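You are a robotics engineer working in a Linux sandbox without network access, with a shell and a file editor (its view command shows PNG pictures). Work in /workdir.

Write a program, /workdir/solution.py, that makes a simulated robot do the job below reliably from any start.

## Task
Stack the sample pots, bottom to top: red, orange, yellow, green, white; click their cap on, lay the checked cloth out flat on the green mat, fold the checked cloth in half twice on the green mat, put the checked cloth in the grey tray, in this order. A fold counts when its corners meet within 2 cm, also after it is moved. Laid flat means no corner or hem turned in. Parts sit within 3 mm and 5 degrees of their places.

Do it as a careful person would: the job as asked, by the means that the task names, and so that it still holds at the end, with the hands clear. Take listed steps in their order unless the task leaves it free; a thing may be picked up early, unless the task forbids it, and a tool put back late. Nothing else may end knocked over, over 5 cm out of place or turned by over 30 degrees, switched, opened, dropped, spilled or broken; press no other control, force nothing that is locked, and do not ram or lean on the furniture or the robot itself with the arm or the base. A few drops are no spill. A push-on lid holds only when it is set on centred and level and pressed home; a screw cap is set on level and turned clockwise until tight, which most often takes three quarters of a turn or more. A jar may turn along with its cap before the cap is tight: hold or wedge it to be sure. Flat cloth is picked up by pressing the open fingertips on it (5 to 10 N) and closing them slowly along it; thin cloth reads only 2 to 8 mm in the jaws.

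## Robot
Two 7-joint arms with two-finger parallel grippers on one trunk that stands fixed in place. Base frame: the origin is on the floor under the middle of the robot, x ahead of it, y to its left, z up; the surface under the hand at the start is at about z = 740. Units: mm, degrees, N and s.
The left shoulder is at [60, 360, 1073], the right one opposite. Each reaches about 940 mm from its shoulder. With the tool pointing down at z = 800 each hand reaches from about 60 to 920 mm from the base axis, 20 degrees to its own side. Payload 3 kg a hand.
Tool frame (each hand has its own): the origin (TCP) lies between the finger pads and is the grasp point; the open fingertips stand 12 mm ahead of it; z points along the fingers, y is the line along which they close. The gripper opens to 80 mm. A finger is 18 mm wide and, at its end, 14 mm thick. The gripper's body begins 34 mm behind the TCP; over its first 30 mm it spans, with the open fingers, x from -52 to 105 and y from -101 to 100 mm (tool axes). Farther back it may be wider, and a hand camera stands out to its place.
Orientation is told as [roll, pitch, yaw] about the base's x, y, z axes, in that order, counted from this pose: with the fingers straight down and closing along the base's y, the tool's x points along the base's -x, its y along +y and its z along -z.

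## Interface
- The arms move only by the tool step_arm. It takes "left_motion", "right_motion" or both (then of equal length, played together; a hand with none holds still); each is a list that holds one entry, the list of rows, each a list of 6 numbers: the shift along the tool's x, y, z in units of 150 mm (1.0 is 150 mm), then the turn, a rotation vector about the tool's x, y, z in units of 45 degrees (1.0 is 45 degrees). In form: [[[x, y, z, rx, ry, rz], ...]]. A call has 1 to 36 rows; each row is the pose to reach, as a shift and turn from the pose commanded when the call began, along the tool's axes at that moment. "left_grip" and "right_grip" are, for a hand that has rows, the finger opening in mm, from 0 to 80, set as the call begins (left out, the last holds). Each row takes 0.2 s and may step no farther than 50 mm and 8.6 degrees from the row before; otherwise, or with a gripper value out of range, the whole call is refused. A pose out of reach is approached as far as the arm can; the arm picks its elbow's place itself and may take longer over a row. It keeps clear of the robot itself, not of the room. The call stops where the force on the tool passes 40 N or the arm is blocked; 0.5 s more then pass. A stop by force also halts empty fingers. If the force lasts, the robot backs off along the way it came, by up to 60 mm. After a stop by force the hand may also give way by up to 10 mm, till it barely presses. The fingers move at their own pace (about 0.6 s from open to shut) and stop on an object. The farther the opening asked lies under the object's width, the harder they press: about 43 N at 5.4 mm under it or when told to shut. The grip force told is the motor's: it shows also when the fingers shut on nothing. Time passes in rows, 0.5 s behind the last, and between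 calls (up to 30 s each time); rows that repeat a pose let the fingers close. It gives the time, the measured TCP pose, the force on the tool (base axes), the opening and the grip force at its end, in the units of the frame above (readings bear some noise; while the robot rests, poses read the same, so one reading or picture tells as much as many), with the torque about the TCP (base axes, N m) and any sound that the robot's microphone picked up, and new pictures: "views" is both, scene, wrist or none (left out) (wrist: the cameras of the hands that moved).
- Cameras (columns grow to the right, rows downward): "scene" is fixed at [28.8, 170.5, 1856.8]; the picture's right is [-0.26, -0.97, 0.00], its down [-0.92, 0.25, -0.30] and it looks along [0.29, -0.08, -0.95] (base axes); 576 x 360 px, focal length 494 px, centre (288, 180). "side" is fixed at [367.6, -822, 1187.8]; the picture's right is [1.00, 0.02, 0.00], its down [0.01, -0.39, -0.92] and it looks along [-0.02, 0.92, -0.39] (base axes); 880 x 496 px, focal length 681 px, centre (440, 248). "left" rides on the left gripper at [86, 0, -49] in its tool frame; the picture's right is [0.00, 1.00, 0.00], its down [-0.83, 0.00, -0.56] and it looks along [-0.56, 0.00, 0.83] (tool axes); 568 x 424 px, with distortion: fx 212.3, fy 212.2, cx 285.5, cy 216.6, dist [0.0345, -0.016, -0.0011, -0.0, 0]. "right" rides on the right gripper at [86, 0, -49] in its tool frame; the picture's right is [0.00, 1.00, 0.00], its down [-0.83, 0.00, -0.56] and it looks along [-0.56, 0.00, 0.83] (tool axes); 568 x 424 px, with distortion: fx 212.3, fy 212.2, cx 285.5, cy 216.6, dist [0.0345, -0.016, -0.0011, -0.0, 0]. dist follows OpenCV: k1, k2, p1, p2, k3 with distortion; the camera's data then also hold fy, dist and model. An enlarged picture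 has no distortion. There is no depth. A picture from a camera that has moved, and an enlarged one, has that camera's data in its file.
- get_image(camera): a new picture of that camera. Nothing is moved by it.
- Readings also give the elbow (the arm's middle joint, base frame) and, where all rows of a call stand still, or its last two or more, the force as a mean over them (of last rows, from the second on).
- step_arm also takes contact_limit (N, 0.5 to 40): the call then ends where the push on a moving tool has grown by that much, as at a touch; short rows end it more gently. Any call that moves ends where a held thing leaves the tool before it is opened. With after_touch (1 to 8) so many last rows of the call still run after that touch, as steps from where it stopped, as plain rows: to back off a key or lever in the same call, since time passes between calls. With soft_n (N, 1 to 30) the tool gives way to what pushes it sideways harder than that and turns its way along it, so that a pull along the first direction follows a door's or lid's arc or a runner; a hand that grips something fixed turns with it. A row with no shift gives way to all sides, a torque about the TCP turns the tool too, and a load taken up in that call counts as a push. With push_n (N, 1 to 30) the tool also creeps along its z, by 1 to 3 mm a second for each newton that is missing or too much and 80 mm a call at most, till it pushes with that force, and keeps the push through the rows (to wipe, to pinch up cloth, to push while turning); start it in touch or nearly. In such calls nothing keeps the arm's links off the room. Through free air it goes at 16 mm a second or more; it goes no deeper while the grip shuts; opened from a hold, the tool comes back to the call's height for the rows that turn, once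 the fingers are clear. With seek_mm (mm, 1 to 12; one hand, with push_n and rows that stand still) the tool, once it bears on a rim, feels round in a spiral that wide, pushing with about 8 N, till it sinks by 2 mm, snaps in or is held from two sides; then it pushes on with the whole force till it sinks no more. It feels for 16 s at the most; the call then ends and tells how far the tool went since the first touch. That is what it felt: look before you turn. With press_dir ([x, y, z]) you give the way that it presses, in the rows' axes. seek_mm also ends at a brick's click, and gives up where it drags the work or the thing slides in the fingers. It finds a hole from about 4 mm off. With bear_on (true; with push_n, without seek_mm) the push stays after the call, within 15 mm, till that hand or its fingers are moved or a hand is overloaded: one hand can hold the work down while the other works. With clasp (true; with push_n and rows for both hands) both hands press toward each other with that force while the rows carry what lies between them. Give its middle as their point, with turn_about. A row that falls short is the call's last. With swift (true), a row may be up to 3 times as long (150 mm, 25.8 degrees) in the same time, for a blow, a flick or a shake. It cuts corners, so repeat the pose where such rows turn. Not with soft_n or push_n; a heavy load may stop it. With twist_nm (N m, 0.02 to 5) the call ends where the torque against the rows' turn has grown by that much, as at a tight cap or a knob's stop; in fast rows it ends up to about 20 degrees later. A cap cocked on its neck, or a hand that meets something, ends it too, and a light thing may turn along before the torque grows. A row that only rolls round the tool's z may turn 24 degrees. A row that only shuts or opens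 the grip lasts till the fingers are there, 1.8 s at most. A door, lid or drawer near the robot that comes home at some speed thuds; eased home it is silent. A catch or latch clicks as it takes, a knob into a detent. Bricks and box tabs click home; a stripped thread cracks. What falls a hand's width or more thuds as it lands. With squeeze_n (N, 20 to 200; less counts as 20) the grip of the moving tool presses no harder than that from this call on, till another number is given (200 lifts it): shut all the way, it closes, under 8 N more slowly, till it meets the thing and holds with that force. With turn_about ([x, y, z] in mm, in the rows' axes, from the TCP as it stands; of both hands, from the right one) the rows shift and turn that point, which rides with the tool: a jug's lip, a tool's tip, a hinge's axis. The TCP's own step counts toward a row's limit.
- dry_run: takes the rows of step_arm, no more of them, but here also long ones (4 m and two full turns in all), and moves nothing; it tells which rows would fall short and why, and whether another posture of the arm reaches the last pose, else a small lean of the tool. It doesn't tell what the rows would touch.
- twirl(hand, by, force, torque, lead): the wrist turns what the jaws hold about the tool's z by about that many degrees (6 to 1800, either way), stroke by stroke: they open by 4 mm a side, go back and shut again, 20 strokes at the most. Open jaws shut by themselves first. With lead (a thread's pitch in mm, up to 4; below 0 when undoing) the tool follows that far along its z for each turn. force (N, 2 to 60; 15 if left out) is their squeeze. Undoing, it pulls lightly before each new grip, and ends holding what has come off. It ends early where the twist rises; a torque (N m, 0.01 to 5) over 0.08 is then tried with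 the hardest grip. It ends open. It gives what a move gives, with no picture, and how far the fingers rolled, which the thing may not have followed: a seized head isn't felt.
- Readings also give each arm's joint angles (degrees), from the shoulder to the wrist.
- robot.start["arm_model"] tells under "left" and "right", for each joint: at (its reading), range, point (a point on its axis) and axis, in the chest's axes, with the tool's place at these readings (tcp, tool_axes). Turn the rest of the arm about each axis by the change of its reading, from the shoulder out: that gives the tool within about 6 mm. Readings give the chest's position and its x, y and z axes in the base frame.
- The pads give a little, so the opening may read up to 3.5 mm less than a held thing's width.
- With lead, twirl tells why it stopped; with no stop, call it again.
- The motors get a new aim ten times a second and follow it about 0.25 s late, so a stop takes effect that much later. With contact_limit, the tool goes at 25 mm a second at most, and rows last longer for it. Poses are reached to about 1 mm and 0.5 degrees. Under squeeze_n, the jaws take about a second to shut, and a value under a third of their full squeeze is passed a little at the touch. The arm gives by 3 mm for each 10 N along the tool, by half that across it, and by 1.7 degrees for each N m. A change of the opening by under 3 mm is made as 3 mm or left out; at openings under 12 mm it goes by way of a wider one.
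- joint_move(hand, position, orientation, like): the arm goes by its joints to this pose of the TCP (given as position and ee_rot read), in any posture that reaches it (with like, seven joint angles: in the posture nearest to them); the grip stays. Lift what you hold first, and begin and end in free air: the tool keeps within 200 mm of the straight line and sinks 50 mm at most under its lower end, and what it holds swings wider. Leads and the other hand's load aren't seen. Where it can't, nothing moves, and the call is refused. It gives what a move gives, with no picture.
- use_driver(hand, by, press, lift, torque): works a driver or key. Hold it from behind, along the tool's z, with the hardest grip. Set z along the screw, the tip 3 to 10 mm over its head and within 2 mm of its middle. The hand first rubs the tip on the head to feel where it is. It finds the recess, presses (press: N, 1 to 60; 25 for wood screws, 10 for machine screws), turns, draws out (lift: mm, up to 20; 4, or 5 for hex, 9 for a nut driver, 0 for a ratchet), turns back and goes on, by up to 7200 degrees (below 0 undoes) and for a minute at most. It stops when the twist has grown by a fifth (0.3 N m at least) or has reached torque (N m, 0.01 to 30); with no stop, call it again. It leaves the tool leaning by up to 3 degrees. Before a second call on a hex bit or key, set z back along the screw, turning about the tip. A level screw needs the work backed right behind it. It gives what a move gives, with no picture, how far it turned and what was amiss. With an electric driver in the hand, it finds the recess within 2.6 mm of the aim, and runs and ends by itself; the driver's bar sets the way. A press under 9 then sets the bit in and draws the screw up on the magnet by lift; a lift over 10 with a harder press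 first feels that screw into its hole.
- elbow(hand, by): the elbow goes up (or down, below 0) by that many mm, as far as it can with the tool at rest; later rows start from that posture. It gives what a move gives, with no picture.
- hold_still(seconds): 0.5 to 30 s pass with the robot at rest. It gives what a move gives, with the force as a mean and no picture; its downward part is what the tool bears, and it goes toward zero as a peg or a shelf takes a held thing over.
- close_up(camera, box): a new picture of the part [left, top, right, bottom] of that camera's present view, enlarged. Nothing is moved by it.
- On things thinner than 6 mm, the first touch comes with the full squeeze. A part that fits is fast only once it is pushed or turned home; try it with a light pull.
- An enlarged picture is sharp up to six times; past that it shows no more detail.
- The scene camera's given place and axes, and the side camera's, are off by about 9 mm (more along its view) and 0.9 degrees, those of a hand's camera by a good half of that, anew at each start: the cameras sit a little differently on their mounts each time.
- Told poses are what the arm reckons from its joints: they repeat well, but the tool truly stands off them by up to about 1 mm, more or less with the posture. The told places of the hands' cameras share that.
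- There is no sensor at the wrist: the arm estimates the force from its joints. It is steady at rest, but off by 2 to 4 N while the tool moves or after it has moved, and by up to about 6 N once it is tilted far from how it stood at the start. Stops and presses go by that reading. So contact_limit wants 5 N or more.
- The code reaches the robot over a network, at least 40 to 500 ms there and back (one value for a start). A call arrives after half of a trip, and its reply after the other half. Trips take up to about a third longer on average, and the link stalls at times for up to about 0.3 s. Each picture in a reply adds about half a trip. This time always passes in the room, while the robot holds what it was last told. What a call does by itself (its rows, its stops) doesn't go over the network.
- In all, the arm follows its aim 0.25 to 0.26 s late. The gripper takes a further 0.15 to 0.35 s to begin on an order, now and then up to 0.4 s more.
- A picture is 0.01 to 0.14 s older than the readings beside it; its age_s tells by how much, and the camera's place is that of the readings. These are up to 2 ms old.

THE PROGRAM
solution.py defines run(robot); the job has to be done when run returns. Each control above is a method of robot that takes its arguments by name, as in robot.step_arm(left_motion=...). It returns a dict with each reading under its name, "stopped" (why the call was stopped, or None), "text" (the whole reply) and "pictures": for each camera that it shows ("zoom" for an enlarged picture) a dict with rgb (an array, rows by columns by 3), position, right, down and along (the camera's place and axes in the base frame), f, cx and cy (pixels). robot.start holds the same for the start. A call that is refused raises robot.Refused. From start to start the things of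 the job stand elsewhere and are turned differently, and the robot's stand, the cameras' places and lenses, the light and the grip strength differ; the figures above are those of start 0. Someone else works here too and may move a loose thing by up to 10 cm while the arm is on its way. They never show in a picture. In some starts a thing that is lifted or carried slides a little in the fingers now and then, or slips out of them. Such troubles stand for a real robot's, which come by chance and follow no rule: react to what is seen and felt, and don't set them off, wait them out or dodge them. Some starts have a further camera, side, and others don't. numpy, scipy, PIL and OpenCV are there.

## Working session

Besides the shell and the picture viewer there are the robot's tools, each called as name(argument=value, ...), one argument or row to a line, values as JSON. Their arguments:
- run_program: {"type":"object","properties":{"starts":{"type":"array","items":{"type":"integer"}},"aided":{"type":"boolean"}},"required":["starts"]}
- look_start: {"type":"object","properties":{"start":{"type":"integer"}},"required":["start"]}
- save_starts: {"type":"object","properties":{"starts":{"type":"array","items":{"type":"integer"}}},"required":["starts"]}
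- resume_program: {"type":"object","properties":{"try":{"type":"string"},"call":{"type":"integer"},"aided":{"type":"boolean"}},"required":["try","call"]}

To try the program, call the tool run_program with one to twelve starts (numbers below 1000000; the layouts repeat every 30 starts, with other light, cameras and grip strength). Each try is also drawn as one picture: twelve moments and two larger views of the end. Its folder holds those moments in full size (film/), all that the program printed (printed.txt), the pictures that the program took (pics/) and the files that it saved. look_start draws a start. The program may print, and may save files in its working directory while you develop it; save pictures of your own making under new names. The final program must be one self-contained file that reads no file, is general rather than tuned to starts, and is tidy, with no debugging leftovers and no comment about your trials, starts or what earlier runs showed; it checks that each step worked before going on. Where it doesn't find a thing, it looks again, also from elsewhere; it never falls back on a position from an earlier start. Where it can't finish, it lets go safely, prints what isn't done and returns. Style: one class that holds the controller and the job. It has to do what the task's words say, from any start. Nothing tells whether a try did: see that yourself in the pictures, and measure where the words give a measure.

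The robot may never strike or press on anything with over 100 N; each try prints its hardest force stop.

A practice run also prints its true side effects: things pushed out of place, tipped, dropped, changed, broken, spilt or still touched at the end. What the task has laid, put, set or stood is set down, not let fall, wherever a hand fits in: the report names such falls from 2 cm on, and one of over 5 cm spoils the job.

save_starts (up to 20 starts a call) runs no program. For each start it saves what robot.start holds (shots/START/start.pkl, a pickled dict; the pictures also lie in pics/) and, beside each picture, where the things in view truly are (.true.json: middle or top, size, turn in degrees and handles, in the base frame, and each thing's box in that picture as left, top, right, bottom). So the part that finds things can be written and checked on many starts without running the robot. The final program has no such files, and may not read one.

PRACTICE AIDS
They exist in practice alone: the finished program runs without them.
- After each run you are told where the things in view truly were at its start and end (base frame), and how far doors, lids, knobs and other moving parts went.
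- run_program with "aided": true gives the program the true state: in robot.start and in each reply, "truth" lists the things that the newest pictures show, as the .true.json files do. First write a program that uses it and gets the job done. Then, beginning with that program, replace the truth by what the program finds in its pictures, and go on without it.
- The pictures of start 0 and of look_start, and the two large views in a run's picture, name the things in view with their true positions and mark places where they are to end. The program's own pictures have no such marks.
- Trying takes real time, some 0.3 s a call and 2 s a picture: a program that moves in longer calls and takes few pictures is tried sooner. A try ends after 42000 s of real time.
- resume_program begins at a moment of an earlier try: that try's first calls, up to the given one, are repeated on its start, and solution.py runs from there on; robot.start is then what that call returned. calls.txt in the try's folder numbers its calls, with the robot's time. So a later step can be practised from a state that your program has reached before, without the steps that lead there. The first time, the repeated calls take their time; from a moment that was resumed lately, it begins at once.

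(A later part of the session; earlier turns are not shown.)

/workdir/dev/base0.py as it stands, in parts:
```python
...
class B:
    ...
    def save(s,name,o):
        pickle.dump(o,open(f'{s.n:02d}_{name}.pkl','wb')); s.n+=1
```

```bash
cd /workdir; ls -R runs/002_start0 | head -100; cut -c1-600 runs/002_start0/printed.txt | head -90; cat runs/002_start0/calls.txt | cut -c1-200
```

```text
runs/002_start0:
00_a.pkl
01_b.pkl
02_c.pkl
03_c.pkl
04_d.pkl
05_d.pkl
06_e.pkl
07_e.pkl
08_e.pkl
09_e.pkl
10_e.pkl
11_d.pkl
12_e.pkl
13_e.pkl
14_e.pkl
15_e.pkl
16_d.pkl
calls.txt
film
film.png
pics
printed.txt
solution.py

runs/002_start0/film:
00_0s.png
01_2s.png
02_2s.png
03_9s.png
04_12s.png
05_14s.png
06_14s.png
07_20s.png
08_25s.png
09_31s.png
10_31s.png
11_32s.png

runs/002_start0/pics:
000_left.json
000_left.png
000_right.json
000_right.png
000_scene.json
000_scene.png
000_side.json
000_side.png
001_left.json
001_left.png
001_right.json
001_right.png
001_scene.json
001_scene.png
002_right.json
002_right.png
003_zoom.json
003_zoom.png
004_zoom.json
004_zoom.png
005_zoom.json
005_zoom.png
006_zoom.json
006_zoom.png
007_right.json
007_right.png
008_right.json
008_right.png
010_right.json
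010_right.png
011_right.json
011_right.png
011_scene.json
011_scene.png
012_right.json
012_right.png
012_scene.json
012_scene.png
013_zoom.json
013_zoom.png
020_right.json
020_right.png
021_right.json
021_right.png
023_right.json
023_right.png
025_right.json
025_right.png
025_scene.json
025_scene.png
026_zoom.json
026_zoom.png
['Refused', 'start']
move {'right': ([329.7, -140.4, 959.7], [-0.1, 14.8, -0.2], [1.6, 0.4, 0.9], 79.9), 'left': ([469.9, 269.7, 1050.5], [0.2, 34.1, 0.1], [0.5, 0.6, 2.3], 79.9)} None 2.0
time_s: 2.0
left_position: [469.9, 269.7, 1050.5]
left_ee_rot: [0.2, 34.1, 0.1]
left_force: [0.5, 0.6, 2.3]
left_moment: [0.01, -0.17, -0.01]
left_opening: 79.9
left_gripper_force: 0.0
left_joint angles: [2.5, 0.5, 7.3, 119.0, 5.3, 94.2, 8.6]
left_elbow: [143.9, 346.0, 1388.1]
right_position: [329.7, -140.4, 959.7]
right_ee_rot: [-0.1, 14.8, -0.2]
right_force: [1.6, 0.4, 0.9]
right_moment: [-0.23, 0.17, 0.06]
right_opening: 79.9
right_gripper_force: 0.0
right_joint angles: [27.5, -18.4, 8.2, 154.2, 13.1, 57.0, 26.8]
right_elbow: [35.1, -359.8, 1398.9]
left joints allow a turn about the tool's z of: [210.0, -110.0]
right joints allow a turn about the tool's z of: [100.0, -290.0]
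chest position: [0.2, -0.0, 1072.9]
chest axes: [[1.0, -0.0001, 0.0], [0.0001, 1.0, 0.0001], [0.0, -0.0001, 1.0]]
dict_keys(['stopped', 'text', 'time_s', 'left_position', 'left_ee_rot', 'left_force', 'left_moment', 'left_opening', 'left_gripper_force', 'left_joint angles', 'left_elbow', 'right_position', 'right_ee_rot', 'right_force', 'right_moment', 'right_opening', 'right_gripper_force', 'right_joint angles', 'right_elbow', "left joints allow a turn about the tool's z of", "right joints allow a turn about the tool's z of", 'chest position', 'chest axes', 'truth', 'pictures'])
taken dict_keys(['stopped', 'text', 'taken', 'truth', 'pictures'])
2.64 times; it has an f, cx and cy of its own dict_keys(['stopped', 'text', '2.64 times; it has an f, cx and cy of its own', 'truth', 'pictures']) {'position': array([ 426.1,  269.3, 1140.6]), 'right': array([0.    , 1.    , 0.0021]), 'down': array([ 1.    , -0.    ,  0.0018]), 'along': array([ 0.0018,  0.0021, -1.    ]), 'f': 561.2, 'cx': 287.8, 'cy': 227.4, 'age_s': 0.085, 'rgb': (421, 568, 3)}
0.95 times; it has an f, cx and cy of its own dict_keys(['stopped', 'text', '0.95 times; it has an f, cx and cy of its own', 'truth', 'pictures']) {'position': array([ 426.1,  269.3, 1140.6]), 'right': array([0.    , 1.    , 0.0021]), 'down': array([ 1.   , -0.   ,  0.002]), 'along': array([ 0.002 ,  0.0021, -1.    ]), 'f': 201.3, 'cx': 286.1, 'cy': 214.5, 'age_s': 0.105, 'rgb': (421, 568, 3)}
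{'position': array([ 367.6, -822. , 1187.8]), 'right': array([0.9998, 0.0222, 0.    ]), 'down': array([ 0.0088, -0.394 , -0.9191]), 'along': array([-0.0204,  0.9188, -0.3941]), 'f': 1877.6, 'cx': 467.6, 'cy': -88.2, 'age_s': 0.095, 'rgb': (496, 880, 3)}
{'position': array([ 259.5, -140.2, 1029.7]), 'right': array([ 0.0036,  1.    , -0.002 ]), 'down': array([ 0.9431, -0.0027,  0.3324]), 'along': array([ 0.3324, -0.003 , -0.9431]), 'f': 421.2, 'cx': 284.9, 'cy': 242.7, 'age_s': 0.116, 'rgb': (421, 568, 3)}
move {'right': ([297.7, -209.1, 830.0], [0.3, 0.4, 0.1], [1.7, 1.6, 2.1], 79.9)} None 6.3
move {'right': ([296.5, -208.9, 770.1], [0.1, -0.2, 0.1], [1.8, 0.4, 2.1], 79.9)} None 8.5
move {'right': ([297.2, -208.8, 769.8], [-0.4, -0.1, 0.1], [2.0, -0.4, 2.5], 51.5)} None 10.1
time_s: 10.1
left_position: [469.8, 270.3, 1050.3]
left_ee_rot: [0.1, 34.1, 0.1]
left_force: [-0.2, 0.7, 2.4]
left_moment: [0.02, -0.11, -0.03]
left_opening: 79.9
left_gripper_force: 0.2
left_joint angles: [2.4, 0.6, 7.2, 119.0, 5.3, 94.2, 8.6]
left_elbow: [143.9, 346.0, 1388.1]
right_position: [297.2, -208.8, 769.8]
right_ee_rot: [-0.4, -0.1, 0.1]
right_force: [2.0, -0.4, 2.5]
right_moment: [-0.13, 0.14, 0.15]
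right_opening: 51.5
right_gripper_force: 6.6
right_joint angles: [-58.4, -36.0, 117.3, 163.7, 92.9, 31.3, -29.5]
right_elbow: [8.7, -137.0, 1306.8]
right joints allow a turn about the tool's z of: [140.0, -180.0]
chest position: [0.2, 0.1, 1072.9]
chest axes: [[1.0, 0.0, 0.0], [0.0, 1.0, 0.0], [0.0, 0.0, 1.0]]
move {'right': ([297.1, -209.9, 900.1], [0.0, 0.3, -0.1], [2.0, 0.7, 0.3], 51.2)} None 11.7
move {'right': ([379.5, -399.8, 1080.8], [-0.1, -0.3, 0.1], [1.4, -0.4, 1.6], 51.2)} None 14.2
move {'right': ([296.3, -208.6, 900.4], [0.0, -0.2, 0.1], [-0.2, -0.5, 0.0], 51.2)} None 16.9
move {'right': ([296.7, -208.4, 779.9], [0.0, 0.3, 0.1], [1.1, 0.5, 0.4], 51.2)} None 18.4
move {'right': ([297.1, -208.9, 770.2], [0.1, 0.1, -0.3], [-5.7, 1.0, 13.3], 51.2)} stopped in row 5 (right hand): the force on the tool changed by as much as was asked; the commanded pose now lies on the row's line, as far along as the tool got 20.1
time_s: 20.1
left_position: [469.8, 270.2, 1050.3]
left_ee_rot: [0.2, 34.1, 0.1]
left_force: [0.5, -0.3, 1.3]
left_moment: [-0.13, -0.06, -0.1]
left_opening: 79.9
left_gripper_force: 0.1
left_joint angles: [2.4, 0.6, 7.2, 119.0, 5.3, 94.2, 8.6]
left_elbow: [143.9, 345.9, 1388.0]
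right_position: [297.1, -208.9, 770.2]
right_ee_rot: [0.1, 0.1, -0.3]
right_force: [-5.7, 1.0, 13.3]
right_moment: [-0.23, -0.15, 0.15]
right_opening: 51.2
right_gripper_force: 23.7
right_joint angles: [-61.3, -32.8, 119.0, 163.7, 92.2, 28.5, -30.0]
right_elbow: [24.9, -146.0, 1317.1]
right joints allow a turn about the tool's z of: [150.0, -180.0]
chest position: [0.2, -0.0, 1072.9]
chest axes: [[1.0, 0.0, 0.0], [0.0, 1.0, 0.0001], [0.0, -0.0001, 1.0]]
stopped in row 5 (right hand): the force on the tool changed by as much as was asked; the commanded pose now lies on the row's line, as far along as the tool got
move {'right': ([297.1, -208.9, 770.2], [0.1, 0.1, 0.2], [-0.6, -0.3, 1.4], 70.0)} None 21.5
move {'right': ([297.3, -209.3, 829.5], [0.0, -0.3, -0.3], [0.4, -1.8, 0.8], 70.0)} None 22.7
move {'right': ([297.5, -118.9, 830.0], [-0.1, 0.1, 0.2], [0.6, 0.5, 0.6], 70.0)} None 24.0
move {'right': ([299.5, -120.4, 756.3], [0.1, 0.1, 0.2], [-0.3, 1.5, 0.8], 70.0)} None 25.3
move {'right': ([299.6, -120.3, 755.8], [0.1, 0.1, -0.3], [0.2, 0.9, 0.7], 51.2)} None 26.8
move {'right': ([298.0, -119.0, 900.0], [-0.3, -0.2, 0.1], [1.0, -0.5, 0.9], 51.2)} None 28.5
move {'right': ([379.9, -401.2, 1079.6], [0.1, 0.0, 0.1], [3.5, -0.1, -1.0], 51.2)} None 31.0
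1 2.0 s step_arm
2 2.5 s get_image
3 2.8 s close_up
4 3.2 s close_up
5 3.5 s close_up
6 3.8 s close_up
7 6.3 s step_arm
8 8.5 s step_arm
9 10.1 s step_arm
10 11.7 s step_arm
11 14.2 s step_arm
12 14.7 s close_up
13 16.9 s step_arm
14 18.4 s step_arm
15 20.1 s step_arm
16 21.5 s step_arm
17 22.7 s step_arm
18 24.0 s step_arm
19 25.3 s step_arm
20 26.8 s step_arm
21 28.5 s step_arm
22 31.0 s step_arm
23 31.4 s close_up
```

View /workdir/runs/002_start0/film.png

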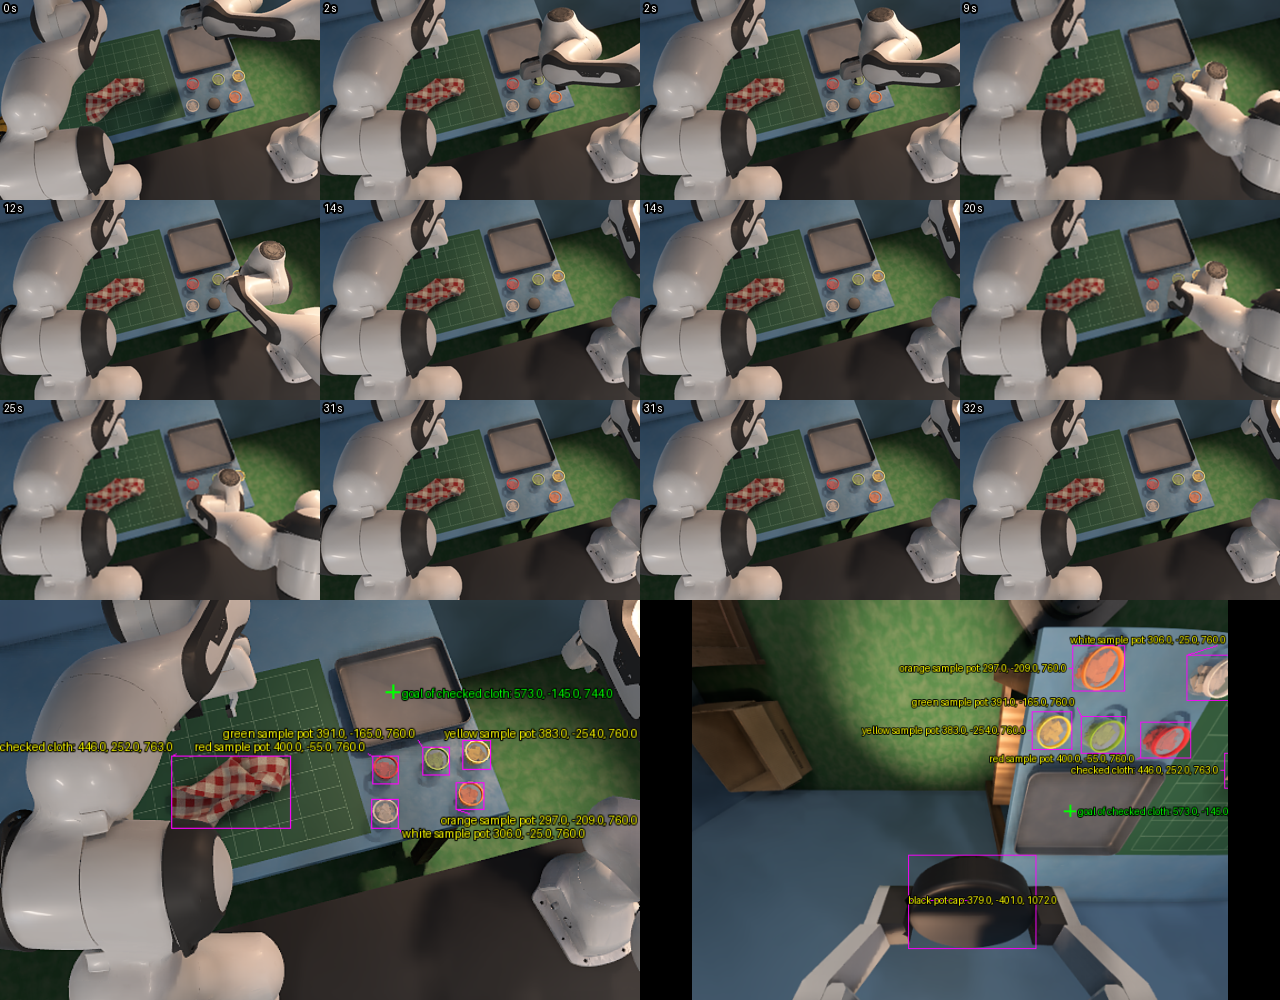

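```bash
cd /workdir; cat > dev/mont.py <<'E'
import sys
from PIL import Image, ImageDraw
def mont(files,out,cols=3,w=568,h=424):
    rows=(len(files)+cols-1)//cols
    M=Image.new('RGB',(w*cols,h*rows))
    for i,f in enumerate(files):
        im=Image.open(f).convert('RGB'); s=min(w/im.width,h/im.height); im=im.resize((int(im.width*s),int(im.height*s)),Image.LANCZOS)
        ImageDraw.Draw(im).text((2,2),'/'.join(f.split('/')[-3:]).replace('runs/','').replace('pics/',''),fill=(255,255,0))
        M.paste(im,(w*(i%cols),h*(i//cols)))
    M.save(out)
if __name__=='__main__':
    cols,w,h=map(int,sys.argv[1].split(','))
    mont(sys.argv[2:],'/workdir/pics/m.png',cols,w,h)
E
cd runs/002_start0/pics; python3 /workdir/dev/mont.py 3,568,424 001_left.png 001_right.png 003_zoom.png 005_zoom.png 006_zoom.png 007_right.png 008_right.png 011_right.png 021_right.png
```

```text
(no output)
```

View /workdir/pics/m.png

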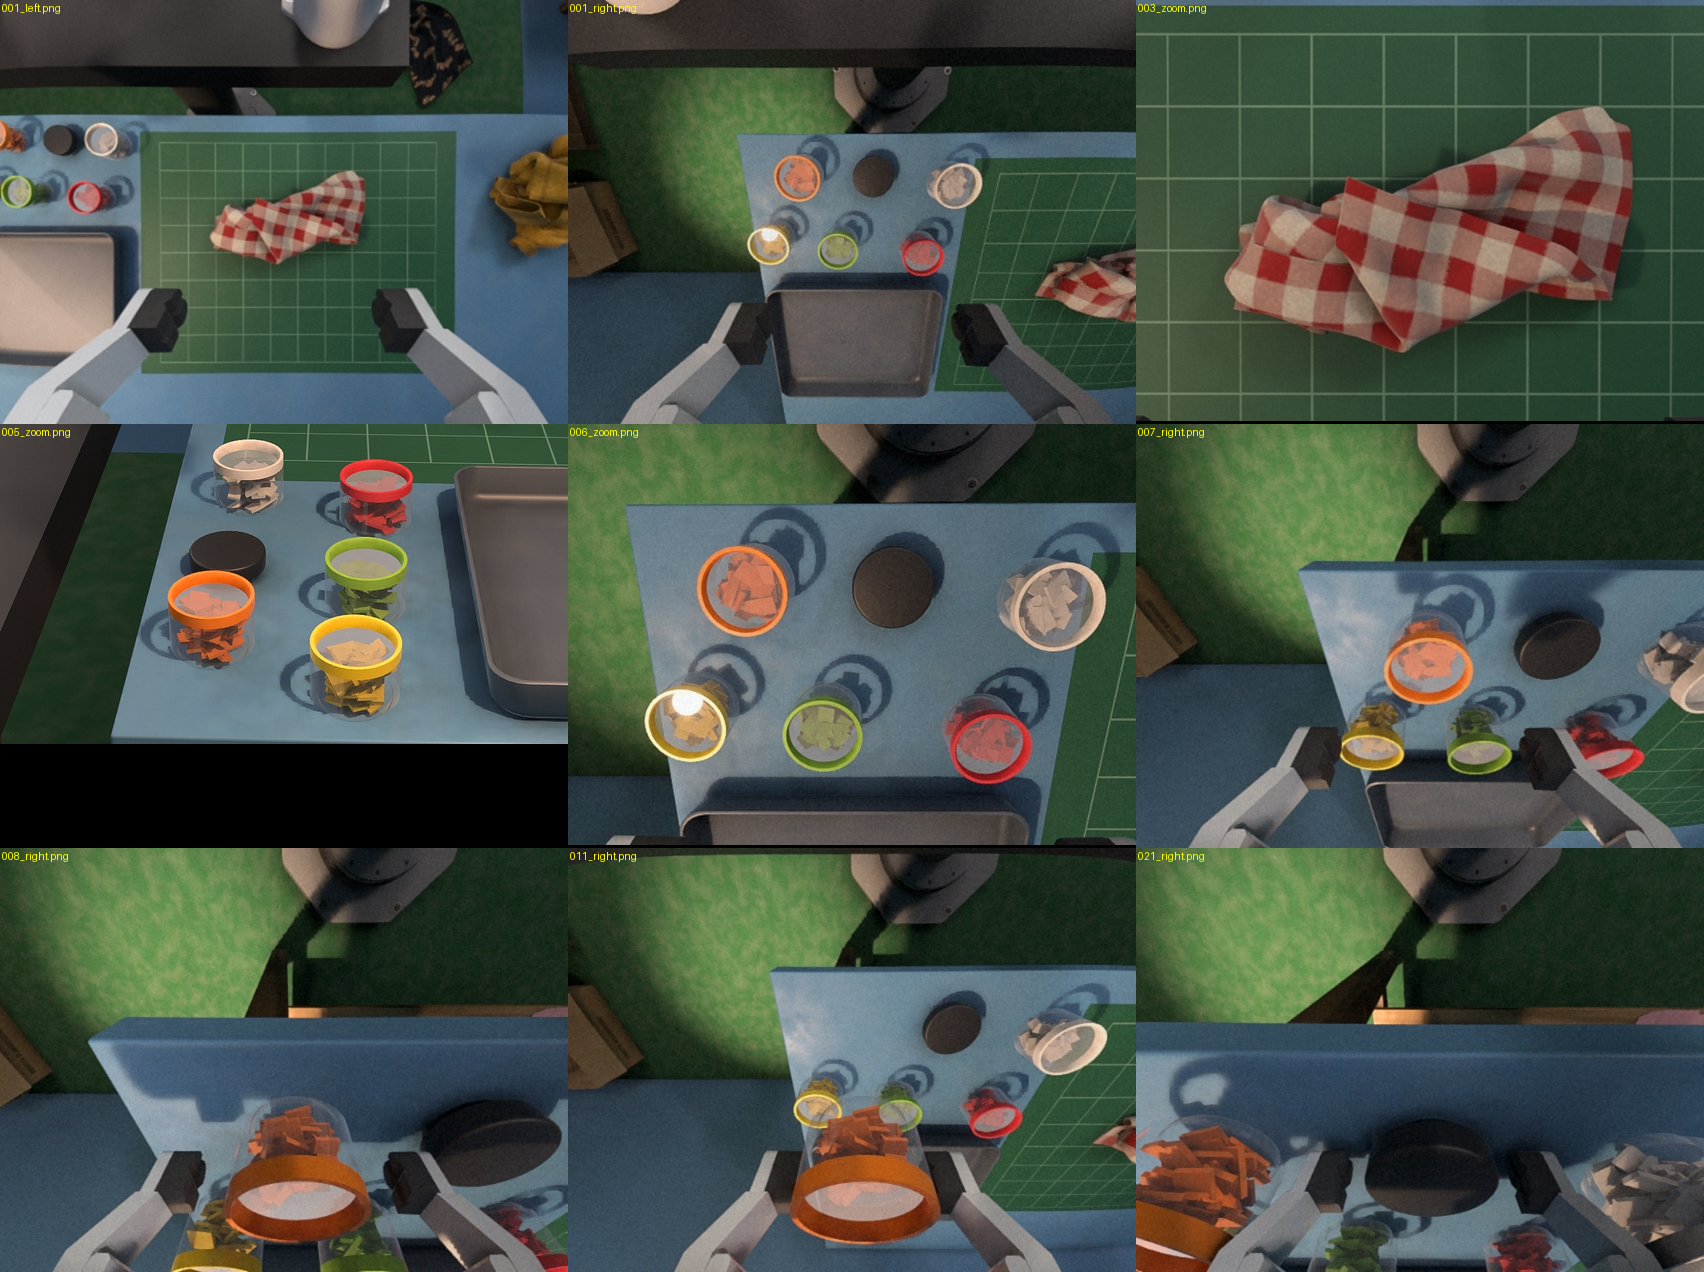

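```bash
cd /workdir/runs/002_start0/pics; python3 /workdir/dev/mont.py 2,800,450 013_zoom.png 026_zoom.png; cat 013_zoom.json; python3 -c "
import pickle
o=pickle.load(open('../10_e.pkl','rb')); print(o['truth'])"
```

```text
{"position": [367.6, -822.0, 1187.8], "right": [0.9998, 0.0222, 0.0], "down": [0.0088, -0.394, -0.9191], "along": [-0.0204, 0.9188, -0.3941], "f": 2112.3, "cx": 378.0, "cy": 520.8, "age_s": 0.11}[{'name': 'red sample pot', 'centre': [400.0, -55.0, 760.0], 'size': [52.0, 52.0, 40.0], 'yaw': -60.0, 'tilt': 0, 'foot_top_z': [740.0, 780.0]}, {'name': 'orange sample pot', 'centre': [379.0, -400.0, 1071.0], 'size': [52.0, 52.0, 40.0], 'yaw': -106.0, 'tilt': 0, 'foot_top_z': [1051.0, 1091.0]}, {'name': 'yellow sample pot', 'centre': [383.0, -254.0, 760.0], 'size': [52.0, 52.0, 40.0], 'yaw': -173.0, 'tilt': 0, 'foot_top_z': [740.0, 780.0]}, {'name': 'green sample pot', 'centre': [391.0, -165.0, 760.0], 'size': [52.0, 52.0, 40.0], 'yaw': -12.0, 'tilt': 0, 'foot_top_z': [740.0, 780.0]}, {'name': 'white sample pot', 'centre': [306.0, -25.0, 760.0], 'size': [52.0, 52.0, 40.0], 'yaw': -89.0, 'tilt': 0, 'foot_top_z': [740.0, 780.0]}, {'name': 'black pot cap', 'centre': [299.0, -120.0, 748.0], 'size': [52.0, 52.0, 17.0], 'yaw': -164.0, 'tilt': 0, 'foot_top_z': [740.0, 757.0]}, {'name': 'checked cloth', 'centre': [446.0, 252.0, 763.0], 'corners': [[435.0, 149.0, 753.0], [489.0, 141.0, 741.0], [476.0, 400.0, 751.0], [349.0, 396.0, 741.0]], 'top_z': 801.0, 'own_corners': [[419.0, 197.0, 741.0], [489.0, 141.0, 741.0], [401.0, 228.0, 800.0], [364.0, 399.0, 741.0]], 'lies_open': 0.19}, {'name': 'green mat', 'top': [498.0, 295.0, 740.0], 'size': [570.0, 440.0], 'yaw': -90.0}, {'name': 'grey tray', 'top': [573.0, -145.0, 744.0], 'size': [246.0, 216.0], 'yaw': -90.0}]
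```

View /workdir/pics/m.png

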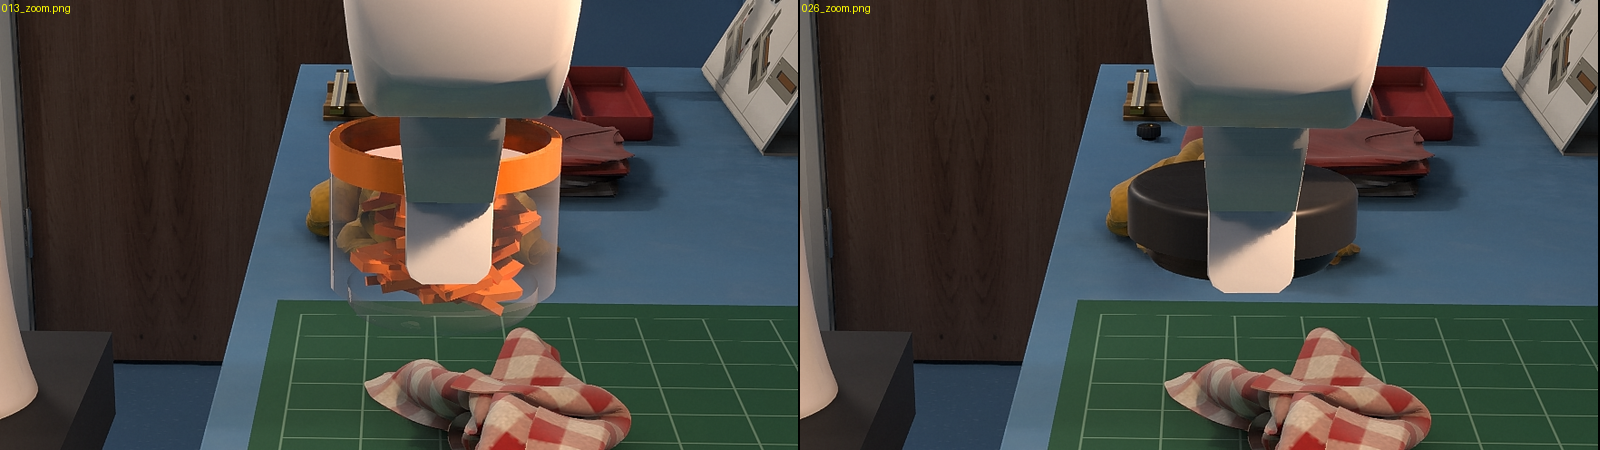

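```bash
cd /workdir; cat > dev/base0.py <<'E'
import numpy as np, cv2, pickle, time
from scipy.spatial.transform import Rotation as Rot
R0=np.diag([-1.,1.,-1.])
def ori(roll=0,pitch=0,yaw=0):
    return Rot.from_euler('xyz',[roll,pitch,yaw],degrees=True).as_matrix()@R0
def V(*a): return np.array(a,float)
class B:
    def __init__(s,robot):
        s.r=robot; s.last=robot.start; s.n=0; s.truth={}
        s.cmd={h:(s.pos(h),s.rot(h)) for h in('left','right')}
        s.note(robot.start)
    def note(s,o):
        for t in o.get('truth',[]) or []:
            s.truth[t['name']+('_top' if 'top' in t else '')]=t
    def pos(s,h): return np.array(s.last[h+'_position'],float)
    def rot(s,h): return ori(*s.last[h+'_ee_rot'])
    def call(s,name,**k):
        o=getattr(s.r,name)(**k)
        if 'left_position' in o: s.last=o
        s.note(o)
        return o
    def extra(s,o):
        return [l for l in o['text'].split('\n') if not l.startswith(('left_','right_','time_s','chest','left joints','right joints'))]
    def move(s,goals,step=40,grip=None,hold=0,turn=8,tag='',**k):
        goals={h:(g if isinstance(g,list) else [g]) for h,g in goals.items()}
        cur={h:s.cmd[h] for h in goals}; rows={h:[] for h in goals}
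        for i in range(len(next(iter(goals.values())))):
            nx={h:(np.array(g[i][0],float) if g[i][0] is not None else cur[h][0],g[i][1] if g[i][1] is not None else cur[h][1]) for h,g in goals.items()}
            w={h:Rot.from_matrix(cur[h][1].T@nx[h][1]).as_rotvec() for h in goals}
            n=max(1,*[int(np.ceil(max(np.linalg.norm(nx[h][0]-cur[h][0])/step,np.degrees(np.linalg.norm(w[h]))/turn)-1e-6)) for h in goals])
            for h in goals:
                for t in np.arange(1,n+1)/n:
                    rows[h].append((cur[h][0]*(1-t)+nx[h][0]*t,cur[h][1]@Rot.from_rotvec(w[h]*t).as_matrix()))
            cur=nx
        for h in goals: rows[h]+=[rows[h][-1]]*hold
        N=len(next(iter(rows.values())))
        for a0 in range(0,N,36):
            a={}
            for h in goals:
                p0,Q=s.cmd[h]
                a[h+'_motion']=[[list(map(float,np.r_[Q.T@(p-p0)/150,Rot.from_matrix(Q.T@R).as_rotvec(degrees=True)/45])) for p,R in rows[h][a0:a0+36]]]
                if grip is not None: a[h+'_grip']=grip[h] if isinstance(grip,dict) else grip
            o=s.call('step_arm',**a,**k)
            for h in goals:
                s.cmd[h]=rows[h][a0:a0+36][-1]
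                if o['stopped'] or 'push_n' in k or 'soft_n' in k or np.linalg.norm(s.pos(h)-s.cmd[h][0])>15:
                    ang=np.degrees(Rot.from_matrix(s.cmd[h][1].T@s.rot(h)).magnitude())
                    s.cmd[h]=(s.pos(h),s.cmd[h][1] if ang<1.5 else s.rot(h))
            print(tag,o['time_s'],*[f"{h[0]} {o[h+'_position']} e{np.round(s.pos(h)-rows[h][a0:a0+36][-1][0],1)} {o[h+'_ee_rot']} F{o[h+'_force']} o{o[h+'_opening']} g{o[h+'_gripper_force']}" for h in goals],*s.extra(o))
            if o['stopped']: break
        return o
    def save(s,name,o):
        pickle.dump(o,open(f'{s.n:02d}_{name}.pkl','wb')); s.n+=1
E
cat dev/base0.py > solution.py; cat >> solution.py <<'E'
def run(robot):
    b=B(robot); T=b.truth
    base=V(*T['red sample pot']['centre'][:2],0); h='right'
    top=780
    for i,(n,off) in enumerate([('orange sample pot',(0,0)),('yellow sample pot',(2,0)),('green sample pot',(0,3.5)),('white sample pot',(0,0)),('black pot cap',(0,0))]):
        c=V(*T[n]['centre'][:2],0); gz=770 if i<4 else 756
        R=ori()
        b.move({h:[(np.r_[b.cmd[h][0][:2],top+80],R),(c+V(0,0,top+80),R),(c+V(0,0,gz),R)]},grip=66,tag=n)
        b.move({h:(None,None)},grip=0,squeeze_n=40,hold=4)
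        t=base+V(*off,top+gz-740)
        b.move({h:[(c+V(0,0,t[2]+25),R),(t+V(0,0,25),R),(t+V(0,0,4),R)]})
        b.move({h:(t+V(0,0,-12),R)},step=1.5,contact_limit=6,tag='touch',views='wrist')
        print(T[n]['centre'],T[n]['tilt'],T['red sample pot']['centre'])
        b.move({h:(None,None)},hold=10,push_n=12,tag='push12',views='wrist')
        print(T[n]['centre'],T[n]['tilt'],T['red sample pot']['centre'])
        b.move({h:(None,None)},hold=10,push_n=28,seek_mm=5,tag='seek',views='wrist')
        print(T[n]['centre'],T[n]['tilt'],T['red sample pot']['centre'])
        b.move({h:(None,None)},grip=70,views='wrist')
        print(T[n]['centre'],T[n]['tilt'],T['red sample pot']['centre'])
        top=T[n]['foot_top_z'][1]
    b.move({h:(np.r_[b.cmd[h][0][:2],top+60],R)})
    b.call('close_up',camera='side',box=[400,150,560,360])
    b.move({h:(np.r_[b.cmd[h][0][:2],top+30],R)},grip=0)
    b.move({h:(np.r_[b.cmd[h][0][:2],top],R)},contact_limit=6,step=2)
    b.move({h:(None,None)},hold=10,push_n=30,tag='push30')
    b.move({h:(np.r_[b.cmd[h][0][:2],top+60],R)})
    b.call('close_up',camera='side',box=[400,150,560,360])
E
```

```text
(no output)
```

run_program(
  starts=[0],
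  aided=true,
)

```text
start 0: the program ran to its end; ended at 168 s after 42 calls; force stops 3, the hardest at 142 N; side effects: none; picture: runs/003_start0/film.png
truly, at the start (base frame, mm): red sample pot middle [400.0, -55.0, 760.0], turned -60.0 degrees; orange sample pot middle [297.0, -209.0, 760.0], turned -106.0 degrees; yellow sample pot middle [383.0, -254.0, 760.0], turned -173.0 degrees; green sample pot middle [391.0, -165.0, 760.0], turned -12.0 degrees; white sample pot middle [306.0, -25.0, 760.0], turned -89.0 degrees; black pot cap middle [299.0, -120.0, 748.0], turned -164.0 degrees; checked cloth middle [446.0, 252.0, 763.0], its own corners [[419.0, 197.0, 741.0], [489.0, 141.0, 741.0], [401.0, 228.0, 800.0], [364.0, 399.0, 741.0]], 19% lying open; green mat top [498.0, 295.0, 740.0], turned -90.0 degrees; grey tray top [573.0, -145.0, 744.0], turned -90.0 degrees; grey tray middle [573.0, -145.0, 755.0], turned -90.0 degrees
truly, at the end (base frame, mm): red sample pot middle [365.0, -119.0, 766.0], turned -84.0 degrees; orange sample pot middle [328.0, -125.0, 766.0], turned -98.0 degrees; yellow sample pot middle [278.0, -62.0, 766.0], turned 87.0 degrees; green sample pot middle [391.0, -169.0, 760.0], turned -11.0 degrees; white sample pot middle [288.0, -9.0, 760.0], turned -100.0 degrees; black pot cap middle [405.0, -50.0, 749.0], turned -117.0 degrees; checked cloth middle [446.0, 252.0, 763.0], its own corners [[419.0, 197.0, 741.0], [489.0, 141.0, 741.0], [401.0, 228.0, 800.0], [364.0, 399.0, 741.0]], 19% lying open; green mat top [498.0, 295.0, 740.0], turned -90.0 degrees; grey tray top [573.0, -145.0, 744.0], turned -90.0 degrees; grey tray middle [573.0, -145.0, 755.0], turned -90.0 degrees
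h: [4.9, 0.2, -1.5] stops so far: 2, the hardest at 142 N
[288.0, -9.0, 760.0] 0 [378.0, -113.0, 768.0]
 124.0 r [405.3, -53.8, 754.4] e[ 0.  -0.2 -0.3] [-1.0, 1.1, 3.6] F[1.8, -0.1, 1.0] o70.0 g0.0 stops so far: 2, the hardest at 142 N
[288.0, -9.0, 760.0] 0 [368.0, -114.0, 766.0]
black pot cap 127.4 r [298.4, -172.5, 754.1] e[-1.6 -0.5 -1.9] [0.6, -0.9, 0.3] F[0.8, 0.9, 0.7] o65.7 g0.0 stops so far: 3, the hardest at 142 N stopped in row 10 (right hand): the force on the tool passed its limit at 62 N (the readings are from after the stop); the commanded pose is now the measured one
 129.5 r [298.3, -172.2, 754.4] e[-0.1  0.3  0.3] [0.2, -0.9, 0.4] F[0.5, 1.5, 0.9] o50.8 g43.0 stops so far: 3, the hardest at 142 N
 131.8 r [399.0, -54.6, 801.9] e[-1.   0.4  1.9] [0.2, -0.9, 0.3] F[0.5, 0.8, 0.9] o50.5 g42.6 stops so far: 3, the hardest at 142 N
touch 134.7 r [399.5, -54.8, 786.0] e[-0.5  0.2  2. ] [0.2, -0.9, 0.4] F[0.2, 0.5, 0.9] o50.5 g42.9 stops so far: 3, the hardest at 142 N
[402.0, -55.0, 780.0] 0 [374.0, -116.0, 766.0]
push12 137.8 r [399.6, -55.1, 764.6] e[ -0.4  -0.1 -19.4] [0.2, -0.9, 0.4] F[1.4, 0.0, 1.4] o50.5 g42.2 stops so far: 3, the hardest at 142 N
[402.0, -55.0, 759.0] 0 [372.0, -118.0, 766.0]
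seek 155.7 r [403.4, -49.9, 754.6] e[  3.8   5.2 -10. ] [-0.1, -0.7, 1.4] F[-2.7, 0.5, 9.8] o50.5 g42.3 the right tool went since the first touch: [2.7, 5.1, -1.2] stops so far: 3, the hardest at 142 N
[406.0, -50.0, 749.0] 0 [365.0, -119.0, 766.0]
 157.5 r [403.3, -49.9, 754.6] e[-0.1  0.   0. ] [-0.1, -0.7, 1.4] F[0.1, -0.7, 0.6] o69.6 g0.0 stops so far: 3, the hardest at 142 N
[406.0, -50.0, 749.0] 0 [365.0, -119.0, 766.0]
 158.8 r [403.5, -50.9, 813.9] e[ 0.1 -1.  -3.1] [-0.2, 0.1, -0.1] F[2.0, -0.6, 0.6] o69.6 g0.1 stops so far: 3, the hardest at 142 N
 160.9 r [404.2, -50.8, 783.7] e[ 0.8 -0.9 -3.3] [-0.2, 0.1, -0.2] F[0.0, 0.2, 0.8] o0.0 g30.1 stops so far: 3, the hardest at 142 N
 163.6 r [403.8, -50.9, 769.1] e[ 0.4 -1.  12.1] [-0.2, 0.1, -0.2] F[0.1, 0.1, 1.5] o0.0 g30.1 stops so far: 3, the hardest at 142 N stopped in row 10 (right hand): the force on the tool changed by as much as was asked; the commanded pose now lies on the row's line, as far along as the tool got
push30 166.5 r [403.8, -50.9, 769.0] e[ 0.   0.  -0.1] [-0.1, 0.0, -0.2] F[-6.3, -3.9, 28.5] o0.0 g30.6 stops so far: 3, the hardest at 142 N
 167.7 r [404.0, -50.3, 808.1] e[ 0.2  0.6 -8.9] [-0.2, 0.1, -0.1] F[2.3, 0.1, 0.1] o0.0 g30.9 stops so far: 3, the hardest at 142 N
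```

```bash
cd /workdir; cat runs/003_start0/printed.txt | cut -c1-420
```

```text
orange sample pot 6.2 r [297.0, -209.2, 769.8] e[ 0.  -0.2 -0.2] [0.1, -0.1, 0.1] F[1.7, 0.4, 2.1] o66.0 g0.1
 8.3 r [296.8, -209.0, 769.9] e[-0.2  0.  -0.1] [0.1, 0.0, 0.1] F[1.5, 0.6, 1.9] o50.8 g43.1
 10.6 r [399.6, -54.8, 813.6] e[-0.4  0.2 -0.4] [0.1, -0.1, 0.1] F[0.7, -0.4, 0.2] o50.8 g42.9
touch 13.2 r [400.7, -54.7, 803.9] e[0.7 0.3 5.9] [0.1, -0.1, 0.1] F[1.0, 0.0, 1.8] o50.8 g43.3 stopped in row 9 (right hand): the force on the tool changed by as much as was asked; the commanded pose now lies on the row's line, as far along as the tool got
[401.0, -55.0, 794.0] 0 [400.0, -55.0, 760.0]
push12 16.2 r [400.7, -54.5, 803.9] e[0.  0.2 0. ] [0.0, -0.1, 0.1] F[0.6, -1.7, 10.5] o50.8 g43.0
[401.0, -55.0, 794.0] 0 [400.0, -55.0, 760.0]
seek 33.2 r [396.1, -52.3, 803.8] e[-4.6  2.2 -0.1] [0.0, -0.1, 0.0] F[-0.3, -1.9, 10.6] o50.8 g42.8 the right tool went since the first touch: [-4.2, 2.5, 0.0]
[397.0, -52.0, 794.0] 0 [397.0, -53.0, 760.0]
 35.1 r [396.0, -52.3, 803.8] e[-0.1  0.   0. ] [0.0, -0.1, 0.1] F[0.9, -0.2, 2.3] o69.6 g0.0
[396.0, -52.0, 794.0] 0 [397.0, -53.0, 760.0]
yellow sample pot 38.5 r [383.2, -254.3, 767.5] e[ 0.2 -0.3 -2.5] [0.0, -0.1, 0.1] F[1.9, -1.1, 1.5] o65.7 g0.1
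 40.7 r [382.8, -253.2, 767.8] e[-0.2  0.8 -2.2] [0.0, -0.1, 0.1] F[2.3, -0.5, 0.8] o51.5 g43.1
 43.2 r [400.9, -54.4, 844.7] e[-1.1  0.6 -3.3] [0.1, -0.1, 0.1] F[1.5, 1.5, 1.2] o51.5 g43.0
touch 45.1 r [401.8, -54.3, 842.0] e[-0.2  0.7 10. ] [0.0, -0.1, 0.1] F[1.3, 1.2, -0.3] o51.5 g42.9 stopped in row 5 (right hand): the force on the tool changed by as much as was asked; the commanded pose now lies on the row's line, as far along as the tool got
[403.0, -55.0, 834.0] 0 [397.0, -53.0, 760.0]
push12 48.1 r [402.5, -54.0, 841.8] e[ 0.7  0.3 -0.2] [-0.1, -0.3, 0.0] F[0.2, -0.3, 11.8] o51.5 g43.2
[404.0, -54.0, 834.0] 0 [397.0, -53.0, 760.0]
seek 56.0 r [402.9, -58.3, 835.8] e[ 0.4 -4.3 -6. ] [-0.1, 0.9, 0.9] F[-0.6, 0.6, 3.4] o51.5 g42.9 the right tool went since the first touch: [0.5, -4.3, -6.1] stopped in row 11 (right hand): it sank and bears again, or is held from two sides; the commanded pose is now the measured one
[404.0, -58.0, 828.0] 0 [403.0, -58.0, 760.0]
 57.2 r [403.0, -58.3, 835.8] e[0.1 0.  0. ] [-0.1, 0.9, 0.9] F[-0.7, 0.1, 2.4] o70.3 g0.1
[404.0, -58.0, 828.0] 0 [403.0, -58.0, 760.0]
green sample pot 60.1 r [393.7, -166.6, 814.2] e[ 2.7 -1.6 44.2] [0.0, 0.9, 0.9] F[0.5, -0.4, 1.2] o66.3 g0.0 stops so far: 1, the hardest at 142 N stopped in row 10 (right hand): the force on the tool passed its limit at 142 N (the readings are from after the stop); the commanded pose is now the measured one
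 62.6 r [393.8, -166.1, 814.1] e[ 0.1  0.5 -0.1] [0.0, 0.9, 0.9] F[1.8, 0.3, 0.1] o0.0 g28.3 stops so far: 1, the hardest at 142 N
 64.9 r [399.5, -50.0, 881.5] e[-0.5  1.5 -0.5] [-0.2, 1.0, 0.8] F[-0.5, 0.8, 2.4] o0.0 g28.3 stops so far: 1, the hardest at 142 N
touch 67.9 r [399.5, -50.5, 865.3] e[-0.5  1.  -0.7] [-0.2, 1.0, 0.8] F[0.6, 0.8, 1.4] o0.0 g28.0 stops so far: 1, the hardest at 142 N
[391.0, -165.0, 760.0] 0 [406.0, -57.0, 760.0]
push12 70.9 r [399.8, -49.7, 859.9] e[-0.2  1.8 -6.1] [0.1, 1.0, 0.8] F[0.3, 0.7, 10.1] o0.0 g28.0 stops so far: 1, the hardest at 142 N
[391.0, -165.0, 760.0] 0 [406.0, -57.0, 760.0]
seek 87.9 r [404.8, -49.7, 859.8] e[ 5.   0.  -0.1] [0.1, 1.1, 0.9] F[0.0, 1.0, 8.4] o0.0 g28.3 the right tool went since the first touch: [5.2, 0.2, 0.2] stops so far: 1, the hardest at 142 N
[391.0, -165.0, 760.0] 0 [409.0, -59.0, 761.0]
 90.2 r [404.8, -49.6, 860.3] e[0.  0.1 0.5] [0.2, 1.0, 0.9] F[2.0, 1.1, 0.0] o70.3 g0.1 stops so far: 1, the hardest at 142 N
[391.0, -165.0, 760.0] 0 [408.0, -62.0, 760.0]
white sample pot 93.0 r [307.3, -26.4, 797.7] e[ 1.3 -1.4 27.7] [-0.6, 0.9, 0.6] F[0.6, -0.2, 2.2] o66.3 g0.1 stops so far: 2, the hardest at 142 N stopped in row 7 (right hand): the force on the tool passed its limit at 100 N (the readings are from after the stop); the commanded pose is now the measured one
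 95.3 r [307.1, -26.5, 797.5] e[-0.2 -0.1 -0.2] [-0.5, 0.9, 0.6] F[1.1, 0.1, 1.2] o0.0 g31.4 stops so far: 2, the hardest at 142 N
 97.2 r [400.4, -54.0, 813.4] e[ 0.4  1.  -0.6] [-0.5, 0.9, 0.6] F[-0.1, 0.0, 0.5] o0.0 g31.4 stops so far: 2, the hardest at 142 N
touch 100.2 r [400.2, -53.4, 797.4] e[ 0.2  1.6 -0.6] [-0.5, 0.9, 0.6] F[1.6, -0.3, 1.9] o0.0 g31.2 stops so far: 2, the hardest at 142 N
[288.0, -9.0, 760.0] 0 [376.0, -112.0, 766.0]
push12 103.2 r [399.8, -53.5, 772.7] e[ -0.2   1.5 -25.3] [-0.5, 0.8, 0.6] F[0.2, -0.4, 4.4] o0.0 g31.5 stops so far: 2, the hardest at 142 N
[288.0, -9.0, 760.0] 0 [376.0, -112.0, 766.0]
seek 121.8 r [405.3, -53.6, 754.7] e[  5.5  -0.1 -18. ] [-0.9, 1.0, 3.5] F[1.9, 1.8, 8.6] o0.0 g31.6 the right tool went since the first touch: [4.9, 0.2, -1.5] stops so far: 2, the hardest at 142 N
[288.0, -9.0, 760.0] 0 [378.0, -113.0, 768.0]
 124.0 r [405.3, -53.8, 754.4] e[ 0.  -0.2 -0.3] [-1.0, 1.1, 3.6] F[1.8, -0.1, 1.0] o70.0 g0.0 stops so far: 2, the hardest at 142 N
[288.0, -9.0, 760.0] 0 [368.0, -114.0, 766.0]
black pot cap 127.4 r [298.4, -172.5, 754.1] e[-1.6 -0.5 -1.9] [0.6, -0.9, 0.3] F[0.8, 0.9, 0.7] o65.7 g0.0 stops so far: 3, the hardest at 142 N stopped in row 10 (right hand): the force on the tool passed its limit at 62 N (the readings are from after the stop); the commanded pose is now the measured one
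 129.5 r [298.3, -172.2, 754.4] e[-0.1  0.3  0.3] [0.2, -0.9, 0.4] F[0.5, 1.5, 0.9] o50.8 g43.0 stops so far: 3, the hardest at 142 N
 131.8 r [399.0, -54.6, 801.9] e[-1.   0.4  1.9] [0.2, -0.9, 0.3] F[0.5, 0.8, 0.9] o50.5 g42.6 stops so far: 3, the hardest at 142 N
touch 134.7 r [399.5, -54.8, 786.0] e[-0.5  0.2  2. ] [0.2, -0.9, 0.4] F[0.2, 0.5, 0.9] o50.5 g42.9 stops so far: 3, the hardest at 142 N
[402.0, -55.0, 780.0] 0 [374.0, -116.0, 766.0]
push12 137.8 r [399.6, -55.1, 764.6] e[ -0.4  -0.1 -19.4] [0.2, -0.9, 0.4] F[1.4, 0.0, 1.4] o50.5 g42.2 stops so far: 3, the hardest at 142 N
[402.0, -55.0, 759.0] 0 [372.0, -118.0, 766.0]
seek 155.7 r [403.4, -49.9, 754.6] e[  3.8   5.2 -10. ] [-0.1, -0.7, 1.4] F[-2.7, 0.5, 9.8] o50.5 g42.3 the right tool went since the first touch: [2.7, 5.1, -1.2] stops so far: 3, the hardest at 142 N
[406.0, -50.0, 749.0] 0 [365.0, -119.0, 766.0]
 157.5 r [403.3, -49.9, 754.6] e[-0.1  0.   0. ] [-0.1, -0.7, 1.4] F[0.1, -0.7, 0.6] o69.6 g0.0 stops so far: 3, the hardest at 142 N
[406.0, -50.0, 749.0] 0 [365.0, -119.0, 766.0]
 158.8 r [403.5, -50.9, 813.9] e[ 0.1 -1.  -3.1] [-0.2, 0.1, -0.1] F[2.0, -0.6, 0.6] o69.6 g0.1 stops so far: 3, the hardest at 142 N
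 160.9 r [404.2, -50.8, 783.7] e[ 0.8 -0.9 -3.3] [-0.2, 0.1, -0.2] F[0.0, 0.2, 0.8] o0.0 g30.1 stops so far: 3, the hardest at 142 N
 163.6 r [403.8, -50.9, 769.1] e[ 0.4 -1.  12.1] [-0.2, 0.1, -0.2] F[0.1, 0.1, 1.5] o0.0 g30.1 stops so far: 3, the hardest at 142 N stopped in row 10 (right hand): the force on the tool changed by as much as was asked; the commanded pose now lies on the row's line, as far along as the tool got
push30 166.5 r [403.8, -50.9, 769.0] e[ 0.   0.  -0.1] [-0.1, 0.0, -0.2] F[-6.3, -3.9, 28.5] o0.0 g30.6 stops so far: 3, the hardest at 142 N
 167.7 r [404.0, -50.3, 808.1] e[ 0.2  0.6 -8.9] [-0.2, 0.1, -0.1] F[2.3, 0.1, 0.1] o0.0 g30.9 stops so far: 3, the hardest at 142 N
```

```bash
cd /workdir; cat dev/base0.py > solution.py; cat >> solution.py <<'E'
def run(robot):
    b=B(robot); T=b.truth
    def C():
        t=T['checked cloth']; print('   cloth',t['own_corners'],t['lies_open'],t['top_z']); return np.array(t['own_corners'])
    c=C()
    b.move({'right':([450,-200,1100],ori(0,0,0))})
    p=c[3]+V(12,-12,0); p[2]=752; R=ori(0,0,45)
    b.move({'left':[(p+V(0,0,80),R),(p+V(0,0,12),R)]},grip=36,views='wrist'); C()
    b.move({'left':(p+V(0,0,-6),R)},contact_limit=6,step=2); C()
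    b.move({'left':(None,None)},push_n=7,hold=4); C()
    b.move({'left':(None,None)},push_n=7,hold=8,grip=0,squeeze_n=60,views='wrist'); C()
    b.move({'left':(p+V(0,0,60),R)},step=15,views='wrist'); C()
    b.move({'left':(V(450,300,1050),R)},step=25,views='wrist'); C()
    b.call('get_image',camera='side')
    b.move({'left':(V(480,280,1300),R),'right':([480,-60,1050],ori(0,0,90)@Rot.from_euler('y',-56,degrees=True).as_matrix())},step=25,views='both'); C()
    b.call('get_image',camera='side')
    for a in (0,-45,-90):
        b.move({'left':(None,ori(0,0,a)),'right':(None,None)},hold=5,views='wrist'); C()
        b.call('close_up',camera='right',box=[140,60,430,380])
    b.call('hold_still',seconds=2); C()
    b.call('hold_still',seconds=0.5); C()
    b.call('hold_still',seconds=0.5); C()
E
```

```text
(no output)
```

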